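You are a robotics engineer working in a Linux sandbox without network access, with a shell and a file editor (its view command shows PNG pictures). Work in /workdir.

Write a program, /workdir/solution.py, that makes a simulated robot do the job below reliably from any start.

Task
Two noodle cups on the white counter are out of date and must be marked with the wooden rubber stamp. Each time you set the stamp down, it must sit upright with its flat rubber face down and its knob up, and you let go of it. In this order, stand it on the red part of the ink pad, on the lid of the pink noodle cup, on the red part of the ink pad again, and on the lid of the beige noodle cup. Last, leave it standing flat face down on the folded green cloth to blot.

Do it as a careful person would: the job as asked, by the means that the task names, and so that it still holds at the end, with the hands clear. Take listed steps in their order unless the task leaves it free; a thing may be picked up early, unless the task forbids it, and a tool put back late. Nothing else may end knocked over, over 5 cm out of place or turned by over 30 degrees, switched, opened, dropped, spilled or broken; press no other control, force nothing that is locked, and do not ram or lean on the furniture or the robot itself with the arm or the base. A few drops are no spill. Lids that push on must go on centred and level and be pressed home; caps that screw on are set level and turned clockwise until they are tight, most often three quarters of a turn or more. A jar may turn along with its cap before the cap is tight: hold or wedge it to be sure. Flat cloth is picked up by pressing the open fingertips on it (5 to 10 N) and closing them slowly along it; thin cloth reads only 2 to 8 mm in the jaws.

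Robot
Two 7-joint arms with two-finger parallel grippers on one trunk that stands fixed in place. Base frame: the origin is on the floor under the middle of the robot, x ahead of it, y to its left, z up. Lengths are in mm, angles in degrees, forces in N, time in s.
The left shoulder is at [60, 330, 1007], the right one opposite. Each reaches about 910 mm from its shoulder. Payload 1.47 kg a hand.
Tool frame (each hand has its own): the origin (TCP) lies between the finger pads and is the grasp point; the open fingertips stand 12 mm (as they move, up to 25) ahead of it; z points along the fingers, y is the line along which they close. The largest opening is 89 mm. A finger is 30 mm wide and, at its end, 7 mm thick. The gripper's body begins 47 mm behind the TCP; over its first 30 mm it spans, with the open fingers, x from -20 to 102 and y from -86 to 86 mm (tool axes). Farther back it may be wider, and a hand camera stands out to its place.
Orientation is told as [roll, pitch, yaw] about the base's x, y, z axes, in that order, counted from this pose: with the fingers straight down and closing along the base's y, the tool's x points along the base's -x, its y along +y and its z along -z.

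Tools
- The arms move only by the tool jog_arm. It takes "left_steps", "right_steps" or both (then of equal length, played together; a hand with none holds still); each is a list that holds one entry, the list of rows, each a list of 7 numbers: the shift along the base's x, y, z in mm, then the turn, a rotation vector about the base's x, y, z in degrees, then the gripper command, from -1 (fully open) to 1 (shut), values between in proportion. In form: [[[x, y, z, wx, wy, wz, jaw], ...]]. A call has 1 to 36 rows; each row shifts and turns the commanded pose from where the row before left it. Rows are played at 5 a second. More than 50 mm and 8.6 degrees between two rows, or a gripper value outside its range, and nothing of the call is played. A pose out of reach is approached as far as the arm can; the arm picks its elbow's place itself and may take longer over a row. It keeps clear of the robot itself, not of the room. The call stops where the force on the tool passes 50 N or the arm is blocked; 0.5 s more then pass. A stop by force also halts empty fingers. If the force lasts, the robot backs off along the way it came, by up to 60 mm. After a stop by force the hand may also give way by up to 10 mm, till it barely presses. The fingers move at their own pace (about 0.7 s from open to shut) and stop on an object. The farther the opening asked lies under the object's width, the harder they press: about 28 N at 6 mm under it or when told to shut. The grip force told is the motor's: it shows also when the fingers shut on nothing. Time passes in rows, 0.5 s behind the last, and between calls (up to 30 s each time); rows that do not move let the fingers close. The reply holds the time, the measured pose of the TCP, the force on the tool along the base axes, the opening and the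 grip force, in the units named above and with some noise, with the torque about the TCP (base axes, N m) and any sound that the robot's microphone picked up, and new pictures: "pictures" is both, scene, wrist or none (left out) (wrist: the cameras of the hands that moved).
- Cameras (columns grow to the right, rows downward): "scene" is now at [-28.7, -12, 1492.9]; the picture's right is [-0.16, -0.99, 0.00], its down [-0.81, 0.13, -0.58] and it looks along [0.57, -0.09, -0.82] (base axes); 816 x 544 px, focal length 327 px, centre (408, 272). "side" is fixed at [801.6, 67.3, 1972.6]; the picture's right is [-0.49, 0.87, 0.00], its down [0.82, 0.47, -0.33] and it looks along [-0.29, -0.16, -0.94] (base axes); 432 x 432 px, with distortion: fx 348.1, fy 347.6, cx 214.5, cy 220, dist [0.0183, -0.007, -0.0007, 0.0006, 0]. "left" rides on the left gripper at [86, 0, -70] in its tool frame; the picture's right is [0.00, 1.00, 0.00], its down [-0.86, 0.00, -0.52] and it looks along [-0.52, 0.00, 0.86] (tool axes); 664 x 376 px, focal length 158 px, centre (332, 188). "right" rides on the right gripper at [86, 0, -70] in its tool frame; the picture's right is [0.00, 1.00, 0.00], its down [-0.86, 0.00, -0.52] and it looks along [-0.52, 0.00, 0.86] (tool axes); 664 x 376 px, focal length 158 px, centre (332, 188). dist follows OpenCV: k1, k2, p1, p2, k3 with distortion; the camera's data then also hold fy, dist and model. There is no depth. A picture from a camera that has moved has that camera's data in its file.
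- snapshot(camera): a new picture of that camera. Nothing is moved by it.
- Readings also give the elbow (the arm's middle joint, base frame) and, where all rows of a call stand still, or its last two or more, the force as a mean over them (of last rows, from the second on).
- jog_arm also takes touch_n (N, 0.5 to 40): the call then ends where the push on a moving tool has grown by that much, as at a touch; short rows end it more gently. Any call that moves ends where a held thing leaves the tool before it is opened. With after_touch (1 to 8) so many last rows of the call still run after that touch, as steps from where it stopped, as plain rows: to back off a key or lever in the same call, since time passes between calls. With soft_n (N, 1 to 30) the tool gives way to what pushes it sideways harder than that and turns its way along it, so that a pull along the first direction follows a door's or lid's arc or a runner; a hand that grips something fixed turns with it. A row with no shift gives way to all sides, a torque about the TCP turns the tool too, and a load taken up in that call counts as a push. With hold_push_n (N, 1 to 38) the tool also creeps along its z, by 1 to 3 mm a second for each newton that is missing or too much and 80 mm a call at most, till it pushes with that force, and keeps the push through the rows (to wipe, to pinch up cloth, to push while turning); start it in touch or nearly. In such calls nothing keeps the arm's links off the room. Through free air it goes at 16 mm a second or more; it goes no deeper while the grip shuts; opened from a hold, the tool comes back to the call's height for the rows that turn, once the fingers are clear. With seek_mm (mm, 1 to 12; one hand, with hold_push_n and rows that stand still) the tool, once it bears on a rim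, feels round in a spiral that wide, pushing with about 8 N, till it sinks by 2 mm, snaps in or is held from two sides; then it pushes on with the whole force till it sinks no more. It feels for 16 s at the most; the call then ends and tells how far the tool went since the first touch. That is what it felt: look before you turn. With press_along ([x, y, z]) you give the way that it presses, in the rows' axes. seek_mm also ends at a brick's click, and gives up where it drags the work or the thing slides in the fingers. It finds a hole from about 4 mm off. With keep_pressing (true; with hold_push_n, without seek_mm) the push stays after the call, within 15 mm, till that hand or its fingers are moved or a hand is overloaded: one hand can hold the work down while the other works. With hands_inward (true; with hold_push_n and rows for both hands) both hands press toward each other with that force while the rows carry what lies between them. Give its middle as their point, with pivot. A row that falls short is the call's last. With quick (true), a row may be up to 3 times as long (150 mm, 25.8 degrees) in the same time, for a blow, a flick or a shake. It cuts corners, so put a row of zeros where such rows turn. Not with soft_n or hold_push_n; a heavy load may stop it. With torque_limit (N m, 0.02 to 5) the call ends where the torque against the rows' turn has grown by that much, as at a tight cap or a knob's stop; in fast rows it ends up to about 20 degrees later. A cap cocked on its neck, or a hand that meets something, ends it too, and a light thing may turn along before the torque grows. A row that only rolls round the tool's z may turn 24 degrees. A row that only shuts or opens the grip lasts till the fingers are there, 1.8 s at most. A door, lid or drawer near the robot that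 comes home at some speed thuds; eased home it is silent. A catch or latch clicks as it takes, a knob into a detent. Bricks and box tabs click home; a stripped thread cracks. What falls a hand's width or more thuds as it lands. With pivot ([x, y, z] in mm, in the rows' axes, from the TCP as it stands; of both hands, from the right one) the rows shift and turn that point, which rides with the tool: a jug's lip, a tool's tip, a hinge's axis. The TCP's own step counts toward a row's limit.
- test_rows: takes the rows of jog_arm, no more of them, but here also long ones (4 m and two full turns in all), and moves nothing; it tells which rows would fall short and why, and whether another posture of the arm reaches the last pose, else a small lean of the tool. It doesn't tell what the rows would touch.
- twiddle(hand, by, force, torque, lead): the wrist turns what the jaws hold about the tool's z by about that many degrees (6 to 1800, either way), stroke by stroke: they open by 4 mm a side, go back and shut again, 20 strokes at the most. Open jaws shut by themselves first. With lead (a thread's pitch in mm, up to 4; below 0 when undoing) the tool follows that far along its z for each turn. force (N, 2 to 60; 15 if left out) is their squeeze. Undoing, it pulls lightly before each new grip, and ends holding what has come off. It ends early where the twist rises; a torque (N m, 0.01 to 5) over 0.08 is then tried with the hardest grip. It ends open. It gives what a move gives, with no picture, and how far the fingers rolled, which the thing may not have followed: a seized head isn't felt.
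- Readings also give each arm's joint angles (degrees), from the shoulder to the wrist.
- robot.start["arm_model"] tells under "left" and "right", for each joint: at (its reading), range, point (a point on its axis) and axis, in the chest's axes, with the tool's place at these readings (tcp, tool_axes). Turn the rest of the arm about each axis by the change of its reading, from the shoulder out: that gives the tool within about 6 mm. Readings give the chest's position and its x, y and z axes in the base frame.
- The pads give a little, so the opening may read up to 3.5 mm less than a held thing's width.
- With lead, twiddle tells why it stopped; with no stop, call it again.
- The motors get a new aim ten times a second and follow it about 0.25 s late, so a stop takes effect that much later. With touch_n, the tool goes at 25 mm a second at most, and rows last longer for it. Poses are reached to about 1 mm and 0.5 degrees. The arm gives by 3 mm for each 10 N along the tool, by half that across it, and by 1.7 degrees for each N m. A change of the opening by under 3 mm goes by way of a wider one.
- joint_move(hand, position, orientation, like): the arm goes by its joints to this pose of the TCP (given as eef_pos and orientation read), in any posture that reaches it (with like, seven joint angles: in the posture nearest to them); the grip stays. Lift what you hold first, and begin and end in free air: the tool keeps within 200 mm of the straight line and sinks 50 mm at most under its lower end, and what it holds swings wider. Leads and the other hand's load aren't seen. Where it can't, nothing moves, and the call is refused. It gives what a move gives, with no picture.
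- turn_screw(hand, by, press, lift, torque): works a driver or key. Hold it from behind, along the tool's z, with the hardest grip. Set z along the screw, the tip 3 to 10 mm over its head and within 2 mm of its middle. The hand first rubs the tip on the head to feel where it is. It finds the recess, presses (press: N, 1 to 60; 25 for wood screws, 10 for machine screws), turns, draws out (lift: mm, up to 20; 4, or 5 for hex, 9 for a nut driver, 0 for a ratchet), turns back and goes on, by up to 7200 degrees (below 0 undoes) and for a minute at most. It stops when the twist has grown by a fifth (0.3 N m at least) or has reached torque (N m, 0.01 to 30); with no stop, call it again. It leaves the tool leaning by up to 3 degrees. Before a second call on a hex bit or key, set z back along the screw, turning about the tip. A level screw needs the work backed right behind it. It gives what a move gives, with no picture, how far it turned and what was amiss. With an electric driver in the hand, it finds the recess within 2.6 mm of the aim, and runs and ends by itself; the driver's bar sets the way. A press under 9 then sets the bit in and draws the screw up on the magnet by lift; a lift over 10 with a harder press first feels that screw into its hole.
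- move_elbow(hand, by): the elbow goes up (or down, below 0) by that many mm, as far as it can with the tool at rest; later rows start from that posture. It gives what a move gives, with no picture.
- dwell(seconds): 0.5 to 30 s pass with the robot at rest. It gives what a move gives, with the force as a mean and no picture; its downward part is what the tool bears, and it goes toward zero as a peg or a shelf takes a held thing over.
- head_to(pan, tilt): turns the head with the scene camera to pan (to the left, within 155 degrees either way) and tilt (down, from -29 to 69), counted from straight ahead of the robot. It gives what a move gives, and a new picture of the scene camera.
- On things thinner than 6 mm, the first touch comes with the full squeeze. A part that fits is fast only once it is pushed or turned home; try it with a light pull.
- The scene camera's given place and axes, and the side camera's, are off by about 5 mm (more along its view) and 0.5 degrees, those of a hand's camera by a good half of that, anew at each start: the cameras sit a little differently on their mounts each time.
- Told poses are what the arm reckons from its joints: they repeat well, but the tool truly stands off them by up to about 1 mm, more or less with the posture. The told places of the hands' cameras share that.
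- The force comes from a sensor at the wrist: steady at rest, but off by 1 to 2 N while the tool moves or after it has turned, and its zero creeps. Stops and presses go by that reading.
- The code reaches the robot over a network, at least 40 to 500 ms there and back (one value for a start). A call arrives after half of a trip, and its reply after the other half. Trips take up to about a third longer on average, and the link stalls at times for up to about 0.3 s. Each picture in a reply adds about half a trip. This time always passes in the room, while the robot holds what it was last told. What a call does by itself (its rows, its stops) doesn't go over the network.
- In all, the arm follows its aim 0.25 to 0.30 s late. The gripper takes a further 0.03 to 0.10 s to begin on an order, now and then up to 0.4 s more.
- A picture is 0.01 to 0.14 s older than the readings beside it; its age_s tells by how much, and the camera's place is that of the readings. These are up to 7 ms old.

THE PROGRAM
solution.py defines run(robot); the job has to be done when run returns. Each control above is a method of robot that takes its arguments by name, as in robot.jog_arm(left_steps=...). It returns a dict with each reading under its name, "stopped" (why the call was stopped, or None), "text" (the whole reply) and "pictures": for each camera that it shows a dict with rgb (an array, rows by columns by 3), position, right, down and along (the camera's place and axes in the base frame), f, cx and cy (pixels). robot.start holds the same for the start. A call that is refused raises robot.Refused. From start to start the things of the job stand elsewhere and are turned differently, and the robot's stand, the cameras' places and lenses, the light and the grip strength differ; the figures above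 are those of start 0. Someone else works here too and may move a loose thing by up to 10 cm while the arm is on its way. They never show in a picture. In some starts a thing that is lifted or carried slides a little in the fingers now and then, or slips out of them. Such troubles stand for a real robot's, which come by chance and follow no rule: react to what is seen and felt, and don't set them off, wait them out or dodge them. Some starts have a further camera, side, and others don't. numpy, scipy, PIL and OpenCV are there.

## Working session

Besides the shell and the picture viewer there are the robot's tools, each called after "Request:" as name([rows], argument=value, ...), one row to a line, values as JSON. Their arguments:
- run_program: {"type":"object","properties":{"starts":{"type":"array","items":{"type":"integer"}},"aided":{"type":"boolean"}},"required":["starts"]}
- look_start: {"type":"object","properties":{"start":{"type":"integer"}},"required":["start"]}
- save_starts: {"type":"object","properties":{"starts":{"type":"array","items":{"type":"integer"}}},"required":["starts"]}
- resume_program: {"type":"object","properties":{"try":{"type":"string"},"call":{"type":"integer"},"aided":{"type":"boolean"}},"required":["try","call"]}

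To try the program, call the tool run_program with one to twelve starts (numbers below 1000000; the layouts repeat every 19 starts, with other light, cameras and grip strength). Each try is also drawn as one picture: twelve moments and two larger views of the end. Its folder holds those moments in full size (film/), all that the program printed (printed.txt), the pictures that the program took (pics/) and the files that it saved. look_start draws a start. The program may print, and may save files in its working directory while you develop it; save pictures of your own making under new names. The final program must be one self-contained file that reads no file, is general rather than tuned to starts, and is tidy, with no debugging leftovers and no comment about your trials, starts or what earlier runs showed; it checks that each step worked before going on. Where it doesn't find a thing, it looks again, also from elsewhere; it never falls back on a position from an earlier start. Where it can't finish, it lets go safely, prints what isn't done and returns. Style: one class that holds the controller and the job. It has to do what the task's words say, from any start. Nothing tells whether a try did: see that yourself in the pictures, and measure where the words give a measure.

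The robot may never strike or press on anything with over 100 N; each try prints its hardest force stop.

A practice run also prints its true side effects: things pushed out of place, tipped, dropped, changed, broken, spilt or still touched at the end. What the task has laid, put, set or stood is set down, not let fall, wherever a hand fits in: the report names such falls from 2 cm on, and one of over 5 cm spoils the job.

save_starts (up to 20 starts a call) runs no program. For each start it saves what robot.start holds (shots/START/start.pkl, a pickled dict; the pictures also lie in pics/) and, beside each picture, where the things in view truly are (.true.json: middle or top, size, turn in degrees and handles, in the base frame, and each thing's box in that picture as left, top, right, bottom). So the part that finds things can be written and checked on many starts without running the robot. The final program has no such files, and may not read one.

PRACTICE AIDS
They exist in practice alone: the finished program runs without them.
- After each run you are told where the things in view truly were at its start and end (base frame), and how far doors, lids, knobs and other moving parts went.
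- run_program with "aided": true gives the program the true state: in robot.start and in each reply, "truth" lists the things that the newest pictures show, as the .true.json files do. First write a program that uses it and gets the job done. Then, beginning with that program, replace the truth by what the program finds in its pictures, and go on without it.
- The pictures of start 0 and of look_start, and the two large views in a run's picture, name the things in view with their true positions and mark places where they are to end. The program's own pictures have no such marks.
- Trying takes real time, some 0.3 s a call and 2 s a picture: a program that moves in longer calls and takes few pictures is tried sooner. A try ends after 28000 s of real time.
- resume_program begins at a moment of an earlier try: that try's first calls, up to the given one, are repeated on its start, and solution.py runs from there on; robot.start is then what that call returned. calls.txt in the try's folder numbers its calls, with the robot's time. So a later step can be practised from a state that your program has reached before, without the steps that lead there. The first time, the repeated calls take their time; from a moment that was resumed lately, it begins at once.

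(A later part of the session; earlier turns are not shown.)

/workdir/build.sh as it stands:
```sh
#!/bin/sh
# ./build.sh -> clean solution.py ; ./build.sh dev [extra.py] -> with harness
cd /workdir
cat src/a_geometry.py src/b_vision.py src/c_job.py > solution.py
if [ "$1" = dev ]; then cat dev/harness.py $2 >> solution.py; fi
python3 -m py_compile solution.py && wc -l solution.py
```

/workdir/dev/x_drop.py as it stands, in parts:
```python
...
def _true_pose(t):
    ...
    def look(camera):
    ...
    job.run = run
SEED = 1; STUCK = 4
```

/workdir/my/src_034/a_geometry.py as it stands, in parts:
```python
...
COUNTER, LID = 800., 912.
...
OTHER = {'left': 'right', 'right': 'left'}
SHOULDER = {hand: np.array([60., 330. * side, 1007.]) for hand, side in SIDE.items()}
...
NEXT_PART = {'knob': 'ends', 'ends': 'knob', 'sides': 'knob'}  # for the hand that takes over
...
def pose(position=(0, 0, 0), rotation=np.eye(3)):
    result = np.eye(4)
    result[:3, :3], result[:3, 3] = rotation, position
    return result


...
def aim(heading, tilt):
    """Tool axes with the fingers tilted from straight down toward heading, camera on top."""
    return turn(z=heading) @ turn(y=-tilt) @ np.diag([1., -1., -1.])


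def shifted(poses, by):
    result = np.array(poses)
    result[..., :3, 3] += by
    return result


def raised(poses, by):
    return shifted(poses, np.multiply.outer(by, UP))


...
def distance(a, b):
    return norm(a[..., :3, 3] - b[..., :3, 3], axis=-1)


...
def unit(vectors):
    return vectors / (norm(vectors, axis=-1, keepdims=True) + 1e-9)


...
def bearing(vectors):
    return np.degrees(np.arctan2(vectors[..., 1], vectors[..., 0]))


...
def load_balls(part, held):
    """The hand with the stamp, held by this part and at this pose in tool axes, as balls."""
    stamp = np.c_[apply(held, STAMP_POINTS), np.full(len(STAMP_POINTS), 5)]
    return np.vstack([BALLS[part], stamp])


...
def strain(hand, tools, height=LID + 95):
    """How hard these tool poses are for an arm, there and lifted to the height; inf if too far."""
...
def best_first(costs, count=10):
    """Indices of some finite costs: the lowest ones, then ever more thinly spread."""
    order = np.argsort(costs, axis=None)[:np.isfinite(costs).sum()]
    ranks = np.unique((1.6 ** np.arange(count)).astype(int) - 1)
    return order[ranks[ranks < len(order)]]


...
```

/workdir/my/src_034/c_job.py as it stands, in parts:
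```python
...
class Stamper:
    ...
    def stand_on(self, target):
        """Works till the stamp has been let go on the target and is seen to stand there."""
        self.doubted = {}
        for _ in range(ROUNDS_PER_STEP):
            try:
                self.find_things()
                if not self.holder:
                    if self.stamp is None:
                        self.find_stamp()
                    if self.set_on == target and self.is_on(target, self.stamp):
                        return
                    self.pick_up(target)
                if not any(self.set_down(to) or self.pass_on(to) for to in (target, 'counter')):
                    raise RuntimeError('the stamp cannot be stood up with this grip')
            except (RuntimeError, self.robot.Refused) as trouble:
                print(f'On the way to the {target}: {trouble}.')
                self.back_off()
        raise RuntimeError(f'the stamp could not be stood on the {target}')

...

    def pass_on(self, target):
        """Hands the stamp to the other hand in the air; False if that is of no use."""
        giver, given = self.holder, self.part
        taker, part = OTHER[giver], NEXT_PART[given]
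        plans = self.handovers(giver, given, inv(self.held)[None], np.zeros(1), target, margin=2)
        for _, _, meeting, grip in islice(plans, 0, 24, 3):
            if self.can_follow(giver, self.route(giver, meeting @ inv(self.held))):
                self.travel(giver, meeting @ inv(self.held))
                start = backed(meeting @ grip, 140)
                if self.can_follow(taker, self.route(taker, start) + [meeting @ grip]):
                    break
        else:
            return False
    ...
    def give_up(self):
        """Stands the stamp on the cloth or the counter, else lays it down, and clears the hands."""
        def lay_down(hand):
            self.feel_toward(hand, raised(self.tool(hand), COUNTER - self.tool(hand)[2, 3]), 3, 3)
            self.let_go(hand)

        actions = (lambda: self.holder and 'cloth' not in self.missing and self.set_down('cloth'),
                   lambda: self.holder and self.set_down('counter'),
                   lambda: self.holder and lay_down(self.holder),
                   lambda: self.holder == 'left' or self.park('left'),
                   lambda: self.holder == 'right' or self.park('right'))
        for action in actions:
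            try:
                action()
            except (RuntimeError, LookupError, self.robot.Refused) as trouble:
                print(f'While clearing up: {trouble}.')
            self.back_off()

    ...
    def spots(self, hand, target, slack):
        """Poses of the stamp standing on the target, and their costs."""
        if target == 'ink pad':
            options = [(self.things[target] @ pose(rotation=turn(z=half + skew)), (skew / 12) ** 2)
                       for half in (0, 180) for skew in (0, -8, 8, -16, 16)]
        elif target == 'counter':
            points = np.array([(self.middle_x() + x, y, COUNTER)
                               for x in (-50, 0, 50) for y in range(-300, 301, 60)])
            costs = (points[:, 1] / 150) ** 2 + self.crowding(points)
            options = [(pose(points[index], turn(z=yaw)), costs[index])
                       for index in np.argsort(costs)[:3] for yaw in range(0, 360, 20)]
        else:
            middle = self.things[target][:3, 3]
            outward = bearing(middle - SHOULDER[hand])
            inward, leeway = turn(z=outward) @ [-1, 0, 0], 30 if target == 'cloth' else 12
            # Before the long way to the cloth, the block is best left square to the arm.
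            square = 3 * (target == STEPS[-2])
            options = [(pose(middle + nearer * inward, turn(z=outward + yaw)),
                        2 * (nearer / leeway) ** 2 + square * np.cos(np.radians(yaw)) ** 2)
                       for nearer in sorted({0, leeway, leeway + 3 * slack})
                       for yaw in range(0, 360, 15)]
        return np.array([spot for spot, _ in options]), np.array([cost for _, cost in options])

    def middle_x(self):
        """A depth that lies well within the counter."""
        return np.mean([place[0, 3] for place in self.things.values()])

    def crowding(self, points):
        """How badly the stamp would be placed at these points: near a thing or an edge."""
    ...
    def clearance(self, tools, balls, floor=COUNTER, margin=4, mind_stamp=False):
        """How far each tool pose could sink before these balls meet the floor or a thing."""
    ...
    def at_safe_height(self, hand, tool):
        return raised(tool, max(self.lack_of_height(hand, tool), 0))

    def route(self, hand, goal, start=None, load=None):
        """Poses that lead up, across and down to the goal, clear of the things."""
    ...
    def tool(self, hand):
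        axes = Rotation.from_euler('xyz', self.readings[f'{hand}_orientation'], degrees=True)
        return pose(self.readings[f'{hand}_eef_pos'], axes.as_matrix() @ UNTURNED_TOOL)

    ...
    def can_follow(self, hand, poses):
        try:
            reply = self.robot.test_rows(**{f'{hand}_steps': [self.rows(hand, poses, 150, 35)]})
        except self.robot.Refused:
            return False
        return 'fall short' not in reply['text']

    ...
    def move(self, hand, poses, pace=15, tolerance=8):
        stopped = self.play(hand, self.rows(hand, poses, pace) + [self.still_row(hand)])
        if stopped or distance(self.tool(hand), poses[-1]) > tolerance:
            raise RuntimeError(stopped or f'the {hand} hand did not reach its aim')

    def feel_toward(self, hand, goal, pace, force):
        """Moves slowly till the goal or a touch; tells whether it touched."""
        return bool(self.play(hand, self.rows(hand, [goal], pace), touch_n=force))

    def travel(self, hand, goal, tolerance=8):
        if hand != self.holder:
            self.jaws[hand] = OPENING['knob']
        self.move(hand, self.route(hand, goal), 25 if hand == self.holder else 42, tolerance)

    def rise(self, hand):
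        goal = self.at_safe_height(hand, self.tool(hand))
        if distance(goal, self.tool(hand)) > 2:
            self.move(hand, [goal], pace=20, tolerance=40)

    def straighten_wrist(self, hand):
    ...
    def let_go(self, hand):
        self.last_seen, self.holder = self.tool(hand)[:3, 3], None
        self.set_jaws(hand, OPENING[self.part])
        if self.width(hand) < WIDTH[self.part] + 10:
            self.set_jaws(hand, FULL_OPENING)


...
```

```bash
cd /workdir && python3 - <<'E'
d=open('dev/x_drop.py').read().split('def _setup')[0]
open('dev/x_held.py','w').write(d+'''
def _setup(job, px, HAND='right', PART='ends'):
    f = job.stand_on
    job.stand_on = lambda target: target == 'cloth' and f(target)
    def get_ready():
        job.jaws[HAND] = 0; job.look('scene'); job.look(HAND)
        t = px.truth['rubber stamp']; job.holder, job.part, job.held = HAND, PART, inv(job.tool(HAND)) @ _true_pose(t)
        print(' held', np.round(job.held, 2), job.readings[HAND + '_joint angles'], np.round(job.tool(HAND), 2))
        _pickle.dump(dict(things=job.things, holder=job.holder, part=job.part, held=job.held, readings={k: v for k, v in job.readings.items() if k != 'pictures'}, offs=job.camera_offset, stamp=None), open('state.pkl', 'wb'))
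    job.get_ready = get_ready
    globals()['ROUNDS_PER_STEP'] = ROUNDS
ROUNDS = 1
''')
E
./build.sh dev dev/x_held.py
```

```text
1446 solution.py
```

Request:
resume_program(try="034_start160", call=186, aided=true)

```text
start 160: the program ran to its end; ended at 273 s after 29 calls; force stops 0; side effects: stamp tipped; picture: runs/036_start160/film.png
truly, at the start (base frame, mm): rubber stamp middle [506.0, 108.0, 839.0], turned 38.0 degrees; ink pad top [538.0, -61.0, 814.0], turned -98.0 degrees; prawn noodle cup middle [709.0, 114.0, 856.0], turned -166.0 degrees; mushroom noodle cup middle [600.0, -239.0, 856.0], turned -99.0 degrees; folded cleaning cloth middle [603.0, 396.0, 810.0], turned -105.0 degrees; ink pad middle [574.0, -66.0, 808.0], turned -98.0 degrees
truly, at the end (base frame, mm): rubber stamp middle [690.0, -135.0, 816.0], turned 95.0 degrees; ink pad top [534.0, -60.0, 814.0], turned -100.0 degrees; prawn noodle cup middle [709.0, 114.0, 856.0], turned -166.0 degrees; mushroom noodle cup middle [600.0, -239.0, 856.0], turned -99.0 degrees; folded cleaning cloth middle [603.0, 396.0, 810.0], turned -105.0 degrees; scan key middle [665.0, 610.0, 829.0], slid to -0.0 (shut 0.0, open 2.0)
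truly, parts that move: scan key slides from 0 (shut) to 2 (open) mm: -0 at the start, -0 to -0 on the way, -0 at the end; print key slides from 0 (shut) to 2 (open) mm: -0 at the start, -0 to -0 on the way, -0 at the end; sweets price key slides from 0 (shut) to 2 (open) mm: -0 at the start, -0 to -0 on the way, -0 at the end; rusk price key slides from 0 (shut) to 2 (open) mm: -0 at the start, -0 to -0 on the way, -0 at the end; biscuit price key slides from 0 (shut) to 2 (open) mm: -0 at the start, -0 to -0 on the way, -0 at the end; printer lid turns from 0 (shut) to 105 (open) degrees: -0 at the start, -0 to -0 on the way, -0 at the end; shop scale tare button slides from 0 (shut) to 2 (open) mm: -0 at the start, -0 to -0 on the way, -0 at the end; left counter drawer slides from 0 (shut) to 380 (open) mm: 0 at the start, 0 to 0 on the way, 0 at the end
>cloth: the stamp cannot be stood up with this grip.
Stopped: the stamp could not be stood on the cloth. Not done: standing the stamp on the cloth
```

```bash
cd /workdir && cut -c1-330 runs/036_start160/out.txt | head -36
```

```text
   0.0 #1 look ['scene'] beig clot ink  pink ERR pink cup 10 ERR cloth 9 cpu 0.3
   0.0 #2 look ['right']  cpu 0.2
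 held [[ 0.01  0.   -1.   18.27]
 [-1.    0.   -0.01  0.54]
 [ 0.    1.    0.   11.9 ]
 [ 0.    0.    0.    1.  ]] [14.0, 50.0, 4.9, 62.7, -3.9, 67.4, 13.2] [[   1.     0.1   -0.   710.6]
 [   0.1   -1.     0.  -132.7]
 [   0.    -0.    -1.   847.9]
 [   0.     0.     0.     1. ]]
   0.0 #2 choose_spot ['cloth'] None cpu 0.0
   0.0 #2 set_down ['cloth'] False cpu 0.0
    test: right hand would fall short: row 2 (row 2: the arm is stretched; short by 9.0 mm and 0.0 degrees; another posture of the arm reaches the last pose)
    test: right hand would fall short: row 2 (row 2: the arm is stretched; short by 9.0 mm and 0.0 degrees; another posture of the arm reaches the last pose)
    test: right hand would fall short: row 2 (row 2: the arm is stretched; short by 9.0 mm and 0.0 degrees; another posture of the arm reaches the last pose)
    test: right hand would fall short: row 2 (row 2: the arm is stretched; short by 9.0 mm and 0.0 degrees; another posture of the arm reaches the last pose)
    test: right hand would fall short: row 2 (row 2: the arm is stretched; short by 9.0 mm and 0.0 degrees; another posture of the arm reaches the last pose)
    test: right hand would fall short: row 2 (row 2: the arm is stretched; short by 9.0 mm and 0.0 degrees; another posture of the arm reaches the last pose)
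    test: right hand would fall short: row 2 (row 2: the arm is stretched; short by 9.0 mm and 0.0 degrees; another posture of the arm reaches the last pose)
    test: right hand would fall short: row 2 (row 2: the arm is stretched; short by 9.0 mm and 0.0 degrees; another posture of the arm reaches the last pose)
   0.0 #10 pass_on ['cloth'] False cpu 3.2
   0.0 #10 choose_spot ['counter'] None cpu 0.0
   0.0 #10 set_down ['counter'] False cpu 0.0
    test: right hand would fall short: row 2 (row 2: the arm is stretched; short by 9.0 mm and 0.0 degrees; another posture of the arm reaches the last pose)
    test: right hand would fall short: row 2 (row 2: the arm is stretched; short by 9.0 mm and 0.0 degrees; another posture of the arm reaches the last pose)
    test: right hand would fall short: row 2 (row 2: the arm is stretched; short by 9.0 mm and 0.0 degrees; another posture of the arm reaches the last pose)
    test: right hand would fall short: row 2 (row 2: the arm is stretched; short by 9.0 mm and 0.0 degrees; another posture of the arm reaches the last pose)
    test: right hand would fall short: row 2 (row 2: the arm is stretched; short by 9.0 mm and 0.0 degrees; another posture of the arm reaches the last pose)
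    test: right hand would fall short: row 2 (row 2: the arm is stretched; short by 9.0 mm and 0.0 degrees; another posture of the arm reaches the last pose)
    test: right hand would fall short: row 2 (row 2: the arm is stretched; short by 9.0 mm and 0.0 degrees; another posture of the arm reaches the last pose)
    test: right hand would fall short: row 2 (row 2: the arm is stretched; short by 9.0 mm and 0.0 degrees; another posture of the arm reaches the last pose)
   0.0 #18 pass_on ['counter'] False cpu 3.3
On the way to the cloth: the stamp cannot be stood up with this grip.
 253.9 #19 choose_spot ['cloth'] None cpu 0.0
 253.9 #19 set_down ['cloth'] False cpu 0.0
 253.9 #19 choose_spot ['counter'] None cpu 0.0
 253.9 #19 set_down ['counter'] False cpu 0.0
```

```bash
cd /workdir && python3 - <<'E'
p='src/c_job.py'; s=open(p).read()
def sub(a,b):
    global s
    assert s.count(a)==1,a
    s=s.replace(a,b)
sub("""                    raise RuntimeError('the stamp cannot be stood up with this grip')
""","""                    self.lay_down()
                    raise RuntimeError('the stamp could not be stood up with that grip')
""")
sub('''    def pass_on(self, target):
        """Hands the stamp to the other hand in the air; False if that is of no use."""
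        giver, given = self.holder, self.part
        taker, part = OTHER[giver], NEXT_PART[given]
''','''    def lay_down(self):
        """Lowers the stamp, however it is held, onto the open counter and lets go of it."""
        hand, (points, costs) = self.holder, self.open_places()
        tools = np.array([pose(point, aim(bearing(point - SHOULDER[hand]), 15)) for point in points])
        lift = 15 - self.clearance(tools, load_balls(self.part, self.held), margin=12)
        tools = raised(tools, lift)
        for index in best_first(costs + lift + strain(hand, tools)):
            if self.can_follow(hand, self.route(hand, tools[index])):
                self.travel(hand, tools[index])
                break
        self.feel_toward(hand, raised(self.tool(hand), COUNTER - self.tool(hand)[2, 3]), 2, 3)
        self.let_go(hand)

    def pass_on(self, target):
        """Hands the stamp to the other hand in the air; False if that is of no use."""
        giver, given = self.holder, self.part
        taker, part = OTHER[giver], NEXT_PART[given]
        self.rise(giver)
''')
sub('''        def lay_down(hand):
            self.feel_toward(hand, raised(self.tool(hand), COUNTER - self.tool(hand)[2, 3]), 3, 3)
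            self.let_go(hand)

''','')
sub("lambda: self.holder and lay_down(self.holder),","lambda: self.holder and self.lay_down(),")
sub('''            points = np.array([(self.middle_x() + x, y, COUNTER)
                               for x in (-50, 0, 50) for y in range(-300, 301, 60)])
            costs = (points[:, 1] / 150) ** 2 + self.crowding(points)
''','''            points, costs = self.open_places()
''')
sub('''    def middle_x(self):
''','''    def open_places(self):
        """Points on the counter to put the stamp down at, and their costs."""
        points = np.array([(self.middle_x() + x, y, COUNTER)
                           for x in (-50, 0, 50) for y in range(-300, 301, 60)])
        return points, (points[:, 1] / 150) ** 2 + self.crowding(points)

    def middle_x(self):
''')
sub('''        goal = self.at_safe_height(hand, self.tool(hand))
        if distance(goal, self.tool(hand)) > 2:
            self.move(hand, [goal], pace=20, tolerance=40)
''','''        """Lifts the hand clear, and draws it in if the arm is too stretched to go on from there."""
        way = [self.at_safe_height(hand, self.tool(hand))]
        if np.isinf(strain(hand, way[0], LID + 150)):
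            way.append(shifted(way[0], 60 * unit((SHOULDER[hand] - way[0][:3, 3]) * [1, 1, 0])))
        if distance(way[-1], self.tool(hand)) > 2:
            self.move(hand, way, pace=20, tolerance=40)
''')
open(p,'w').write(s)
E
awk 'length>100 {print FILENAME": "FNR}' src/*.py; sed -i 's/^ROUNDS = 1/ROUNDS = 6/' dev/x_held.py; ./build.sh dev dev/x_held.py
```

```text
src/c_job.py: 178
1464 solution.py
```

Request:
resume_program(try="034_start160", call=186, aided=true)

```text
start 160: the program ran to its end; ended at 303 s after 42 calls; force stops 0; side effects: none; picture: runs/037_start160/film.png
truly, at the start (base frame, mm): rubber stamp middle [506.0, 108.0, 839.0], turned 38.0 degrees; ink pad top [538.0, -61.0, 814.0], turned -98.0 degrees; prawn noodle cup middle [709.0, 114.0, 856.0], turned -166.0 degrees; mushroom noodle cup middle [600.0, -239.0, 856.0], turned -99.0 degrees; folded cleaning cloth middle [603.0, 396.0, 810.0], turned -105.0 degrees; ink pad middle [574.0, -66.0, 808.0], turned -98.0 degrees
truly, at the end (base frame, mm): rubber stamp middle [609.0, 395.0, 859.0], turned 21.0 degrees; ink pad top [534.0, -60.0, 814.0], turned -100.0 degrees; prawn noodle cup middle [709.0, 114.0, 856.0], turned -166.0 degrees; mushroom noodle cup middle [600.0, -239.0, 856.0], turned -99.0 degrees; folded cleaning cloth middle [603.0, 396.0, 810.0], turned -105.0 degrees; scan key middle [665.0, 610.0, 829.0], slid to -0.0 (shut 0.0, open 2.0)
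truly, parts that move: print key slides from 0 (shut) to 2 (open) mm: -0 at the start, -0 to -0 on the way, -0 at the end; sweets price key slides from 0 (shut) to 2 (open) mm: -0 at the start, -0 to -0 on the way, -0 at the end; rusk price key slides from 0 (shut) to 2 (open) mm: -0 at the start, -0 to -0 on the way, -0 at the end; biscuit price key slides from 0 (shut) to 2 (open) mm: -0 at the start, -0 to -0 on the way, -0 at the end; printer lid turns from 0 (shut) to 105 (open) degrees: -0 at the start, -0 to -0 on the way, -0 at the end; left counter drawer slides from 0 (shut) to 380 (open) mm: 0 at the start, 0 to 0 on the way, 0 at the end; scan key slides from 0 (shut) to 2 (open) mm: -0 at the start, -0 to -0 on the way, -0 at the end; shop scale tare button slides from 0 (shut) to 2 (open) mm: -0 at the start, -0 to -0 on the way, -0 at the end
Both cups are stamped and the stamp stands on the cloth.
```

```bash
cd /workdir && cut -c1-200 runs/037_start160/out.txt | sed -n 9,50p | grep -v " look "
```

```text
 [   0.     0.     0.     1. ]]
   0.0 #2 choose_spot ['cloth'] None cpu 0.0
   0.0 #2 set_down ['cloth'] False cpu 0.0
 266.6 #13 take_hold ['left', 'knob']  | knob [ 604.  -98. 1039.] tilt 35 yaw -7 err [ 0. -2. -2.] true tilt 34 yaw -9.0 w 30.8 F [0.3, -0.4, 0.2] j [ 38.  14.   4. 110.  40.   3. -22.] cpu 0.0
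 275.6 #17 rest ['right']  cpu 0.0
 275.6 #17 pass_on ['cloth'] True cpu 4.1
 275.6 #18 choose_spot ['cloth'] [0. 0.] cpu 0.0
 289.2 #27 carry []  cpu 1.1
 295.4 #32 touch_down ['left']  | knob [609. 394. 877.] tilt 0 yaw 21 w 30.8 F [0.1, 0.1, 0.2] j [ 24.  10. -30. 130.   3.  18.   0.] cpu 0.0
 298.5 #36 watch_stamp ['left']  | knob [611. 394. 881.] tilt 0 yaw 21 err [ 2. -1.  0.] true tilt 0 yaw 21.0 cpu 0.2
 298.5 #36 set_down ['cloth'] True cpu 2.0
 298.5 #36 stand_on ['cloth']  cpu 6.1
 302.6 #38 rest ['left']  cpu 0.0
Both cups are stamped and the stamp stands on the cloth.
offsets {'left': array([0., 0., 0.]), 'right': array([0., 0., 0.])}
```

```bash
cd /workdir && python3 - <<'E'
p='src/c_job.py'; s=open(p).read()
a="        tools = np.array([pose(point, aim(bearing(point - SHOULDER[hand]), 15)) for point in points])\n"
b="        tools = np.array([pose(at, aim(bearing(at - SHOULDER[hand]), 15)) for at in points])\n"
if a in s: open(p,'w').write(s.replace(a,b))
E
awk 'length>100 {print FILENAME": "FNR}' src/*.py
cat > dev/x_lay.py <<'E'

def _setup(job, px):
    # drill: the first grip is declared useless, so that lay_down runs
    globals()['STEPS'] = ('ink pad', 'cloth')
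    st = {'laid': False}
    sd, po, ld = job.set_down, job.pass_on, job.lay_down
    job.set_down = lambda t: st['laid'] and sd(t)
    job.pass_on = lambda t: st['laid'] and po(t)
    def lay_down():
        st['laid'] = True; ld(); print(' laid at', np.round(job.last_seen))
    job.lay_down = lay_down
E
./build.sh dev dev/x_lay.py; diff my/src_034/c_job.py src/c_job.py
```

```text
1451 solution.py
63c63,64
<                     raise RuntimeError('the stamp cannot be stood up with this grip')
---
>                     self.lay_down()
>                     raise RuntimeError('the stamp could not be stood up with that grip')
173a175,187
>     def lay_down(self):
>         """Lowers the stamp, however it is held, onto the open counter and lets go of it."""
>         hand, (points, costs) = self.holder, self.open_places()
>         tools = np.array([pose(at, aim(bearing(at - SHOULDER[hand]), 15)) for at in points])
>         lift = 15 - self.clearance(tools, load_balls(self.part, self.held), margin=12)
>         tools = raised(tools, lift)
>         for index in best_first(costs + lift + strain(hand, tools)):
>             if self.can_follow(hand, self.route(hand, tools[index])):
>                 self.travel(hand, tools[index])
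>                 break
>         self.feel_toward(hand, raised(self.tool(hand), COUNTER - self.tool(hand)[2, 3]), 2, 3)
>         self.let_go(hand)
> 
177a192
>         self.rise(giver)
222,225d236
<         def lay_down(hand):
<             self.feel_toward(hand, raised(self.tool(hand), COUNTER - self.tool(hand)[2, 3]), 3, 3)
<             self.let_go(hand)
< 
228c239
<                    lambda: self.holder and lay_down(self.holder),
---
>                    lambda: self.holder and self.lay_down(),
530,532c541
<             points = np.array([(self.middle_x() + x, y, COUNTER)
<                                for x in (-50, 0, 50) for y in range(-300, 301, 60)])
<             costs = (points[:, 1] / 150) ** 2 + self.crowding(points)
---
>             points, costs = self.open_places()
546a556,561
>     def open_places(self):
>         """Points on the counter to put the stamp down at, and their costs."""
>         points = np.array([(self.middle_x() + x, y, COUNTER)
>                            for x in (-50, 0, 50) for y in range(-300, 301, 60)])
>         return points, (points[:, 1] / 150) ** 2 + self.crowding(points)
> 
690,692c705,710
<         goal = self.at_safe_height(hand, self.tool(hand))
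<         if distance(goal, self.tool(hand)) > 2:
<             self.move(hand, [goal], pace=20, tolerance=40)
---
>         """Lifts the hand clear, and draws it in if the arm is too stretched to go on from there."""
>         way = [self.at_safe_height(hand, self.tool(hand))]
>         if np.isinf(strain(hand, way[0], LID + 150)):
>             way.append(shifted(way[0], 60 * unit((SHOULDER[hand] - way[0][:3, 3]) * [1, 1, 0])))
>         if distance(way[-1], self.tool(hand)) > 2:
>             self.move(hand, way, pace=20, tolerance=40)
```

Request:
run_program(starts=[2,8,16], aided=true)

```text
start 2: the program ran to its end; ended at 135 s after 94 calls; force stops 0; side effects: none; picture: runs/038_start2/film.png
truly, at the start (base frame, mm): rubber stamp middle [642.0, 79.0, 839.0], turned -16.0 degrees; ink pad top [752.0, -146.0, 814.0], turned 67.0 degrees; prawn noodle cup middle [768.0, 44.0, 856.0], turned 87.0 degrees; mushroom noodle cup middle [660.0, -358.0, 856.0], turned 110.0 degrees; folded cleaning cloth middle [708.0, 318.0, 810.0], turned -162.0 degrees
truly, at the end (base frame, mm): rubber stamp middle [708.0, 319.0, 859.0], turned -77.0 degrees; ink pad top [752.0, -146.0, 814.0], turned 67.0 degrees; prawn noodle cup middle [768.0, 44.0, 856.0], turned 87.0 degrees; mushroom noodle cup middle [660.0, -358.0, 856.0], turned 110.0 degrees; folded cleaning cloth middle [708.0, 318.0, 810.0], turned -162.0 degrees
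truly, parts that move: biscuit price key slides from 0 (shut) to 2 (open) mm: -0 at the start, -0 to -0 on the way, -0 at the end; shop scale tare button slides from 0 (shut) to 2 (open) mm: -0 at the start, -0 to -0 on the way, -0 at the end; rusk price key slides from 0 (shut) to 2 (open) mm: -0 at the start, -0 to -0 on the way, -0 at the end; sweets price key slides from 0 (shut) to 2 (open) mm: -0 at the start, -0 to -0 on the way, -0 at the end; print key slides from 0 (shut) to 2 (open) mm: -0 at the start, -0 to -0 on the way, -0 at the end; left counter drawer slides from 0 (shut) to 380 (open) mm: 0 at the start, 0 to 0 on the way, 0 at the end; printer lid turns from 0 (shut) to 105 (open) degrees: -0 at the start, -0 to -0 on the way, -0 at the end; scan key slides from 0 (shut) to 2 (open) mm: -0 at the start, -0 to -0 on the way, -0 at the end
>ink pad: the stamp could not be stood up with that grip.
Both cups are stamped and the stamp stands on the cloth.

start 8: the program ran to its end; ended at 127 s after 100 calls; force stops 0; side effects: none; picture: runs/038_start8/film.png
truly, at the start (base frame, mm): rubber stamp middle [506.0, 108.0, 839.0], turned 38.0 degrees; ink pad top [538.0, -61.0, 814.0], turned -98.0 degrees; prawn noodle cup middle [709.0, 114.0, 856.0], turned -166.0 degrees; mushroom noodle cup middle [600.0, -239.0, 856.0], turned -99.0 degrees; folded cleaning cloth middle [603.0, 396.0, 810.0], turned -105.0 degrees; ink pad middle [574.0, -66.0, 808.0], turned -98.0 degrees
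truly, at the end (base frame, mm): rubber stamp middle [607.0, 397.0, 859.0], turned 123.0 degrees; ink pad top [538.0, -61.0, 814.0], turned -98.0 degrees; prawn noodle cup middle [709.0, 114.0, 856.0], turned -166.0 degrees; mushroom noodle cup middle [600.0, -239.0, 856.0], turned -99.0 degrees; folded cleaning cloth middle [603.0, 396.0, 810.0], turned -105.0 degrees; scan key middle [665.0, 610.0, 829.0], slid to -0.0 (shut 0.0, open 2.0)
truly, parts that move: scan key slides from 0 (shut) to 2 (open) mm: -0 at the start, -0 to -0 on the way, -0 at the end; left counter drawer slides from 0 (shut) to 380 (open) mm: 0 at the start, 0 to 0 on the way, 0 at the end; shop scale tare button slides from 0 (shut) to 2 (open) mm: -0 at the start, -0 to -0 on the way, -0 at the end; biscuit price key slides from 0 (shut) to 2 (open) mm: -0 at the start, -0 to -0 on the way, -0 at the end; rusk price key slides from 0 (shut) to 2 (open) mm: -0 at the start, -0 to -0 on the way, -0 at the end; sweets price key slides from 0 (shut) to 2 (open) mm: -0 at the start, -0 to -0 on the way, -0 at the end; print key slides from 0 (shut) to 2 (open) mm: -0 at the start, -0 to -0 on the way, -0 at the end; printer lid turns from 0 (shut) to 105 (open) degrees: -0 at the start, -0 to -0 on the way, -0 at the end
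>ink pad: the stamp could not be stood up with that grip.
Both cups are stamped and the stamp stands on the cloth.

start 16: the program ran to its end; ended at 159 s after 115 calls; force stops 0; side effects: none; picture: runs/038_start16/film.png
truly, at the start (base frame, mm): rubber stamp middle [493.0, 22.0, 839.0], turned 60.0 degrees; ink pad top [523.0, -238.0, 814.0], turned -2.0 degrees; prawn noodle cup middle [730.0, 70.0, 856.0], turned -90.0 degrees; mushroom noodle cup middle [697.0, -259.0, 856.0], turned 129.0 degrees; folded cleaning cloth middle [660.0, 267.0, 810.0], turned 90.0 degrees; ink pad middle [525.0, -202.0, 808.0], turned -2.0 degrees
truly, at the end (base frame, mm): rubber stamp middle [660.0, 266.0, 859.0], turned 33.0 degrees; ink pad top [524.0, -238.0, 814.0], turned -2.0 degrees; prawn noodle cup middle [730.0, 70.0, 856.0], turned -90.0 degrees; mushroom noodle cup middle [697.0, -259.0, 856.0], turned 129.0 degrees; folded cleaning cloth middle [660.0, 267.0, 810.0], turned 90.0 degrees; scan key middle [665.0, 560.0, 829.0], slid to -0.0 (shut 0.0, open 2.0); ink pad middle [525.0, -202.0, 808.0], turned -2.0 degrees; price checker middle [680.0, 560.0, 814.0], turned -90.0 degrees
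truly, parts that move: scan key slides from 0 (shut) to 2 (open) mm: -0 at the start, -0 to -0 on the way, -0 at the end; left counter drawer slides from 0 (shut) to 380 (open) mm: 0 at the start, 0 to 0 on the way, 0 at the end; shop scale tare button slides from 0 (shut) to 2 (open) mm: -0 at the start, -0 to -0 on the way, -0 at the end; biscuit price key slides from 0 (shut) to 2 (open) mm: -0 at the start, -0 to -0 on the way, -0 at the end; rusk price key slides from 0 (shut) to 2 (open) mm: -0 at the start, -0 to -0 on the way, -0 at the end; sweets price key slides from 0 (shut) to 2 (open) mm: -0 at the start, -0 to -0 on the way, -0 at the end; print key slides from 0 (shut) to 2 (open) mm: -0 at the start, -0 to -0 on the way, -0 at the end; printer lid turns from 0 (shut) to 105 (open) degrees: -0 at the start, -0 to -0 on the way, -0 at the end
>ink pad: the stamp could not be stood up with that grip.
>cloth: the stamp slipped out of the fingers.
Both cups are stamped and the stamp stands on the cloth.
```

```bash
cd /workdir && cp -r src my/src_038 && sed -i 's/^SEED = 1; STUCK = 4/SEED = 7; STUCK = 4/; s/DROPS=4/DROPS=3/' dev/x_drop.py && ./build.sh dev dev/x_drop.py
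```

```text
1516 solution.py
```

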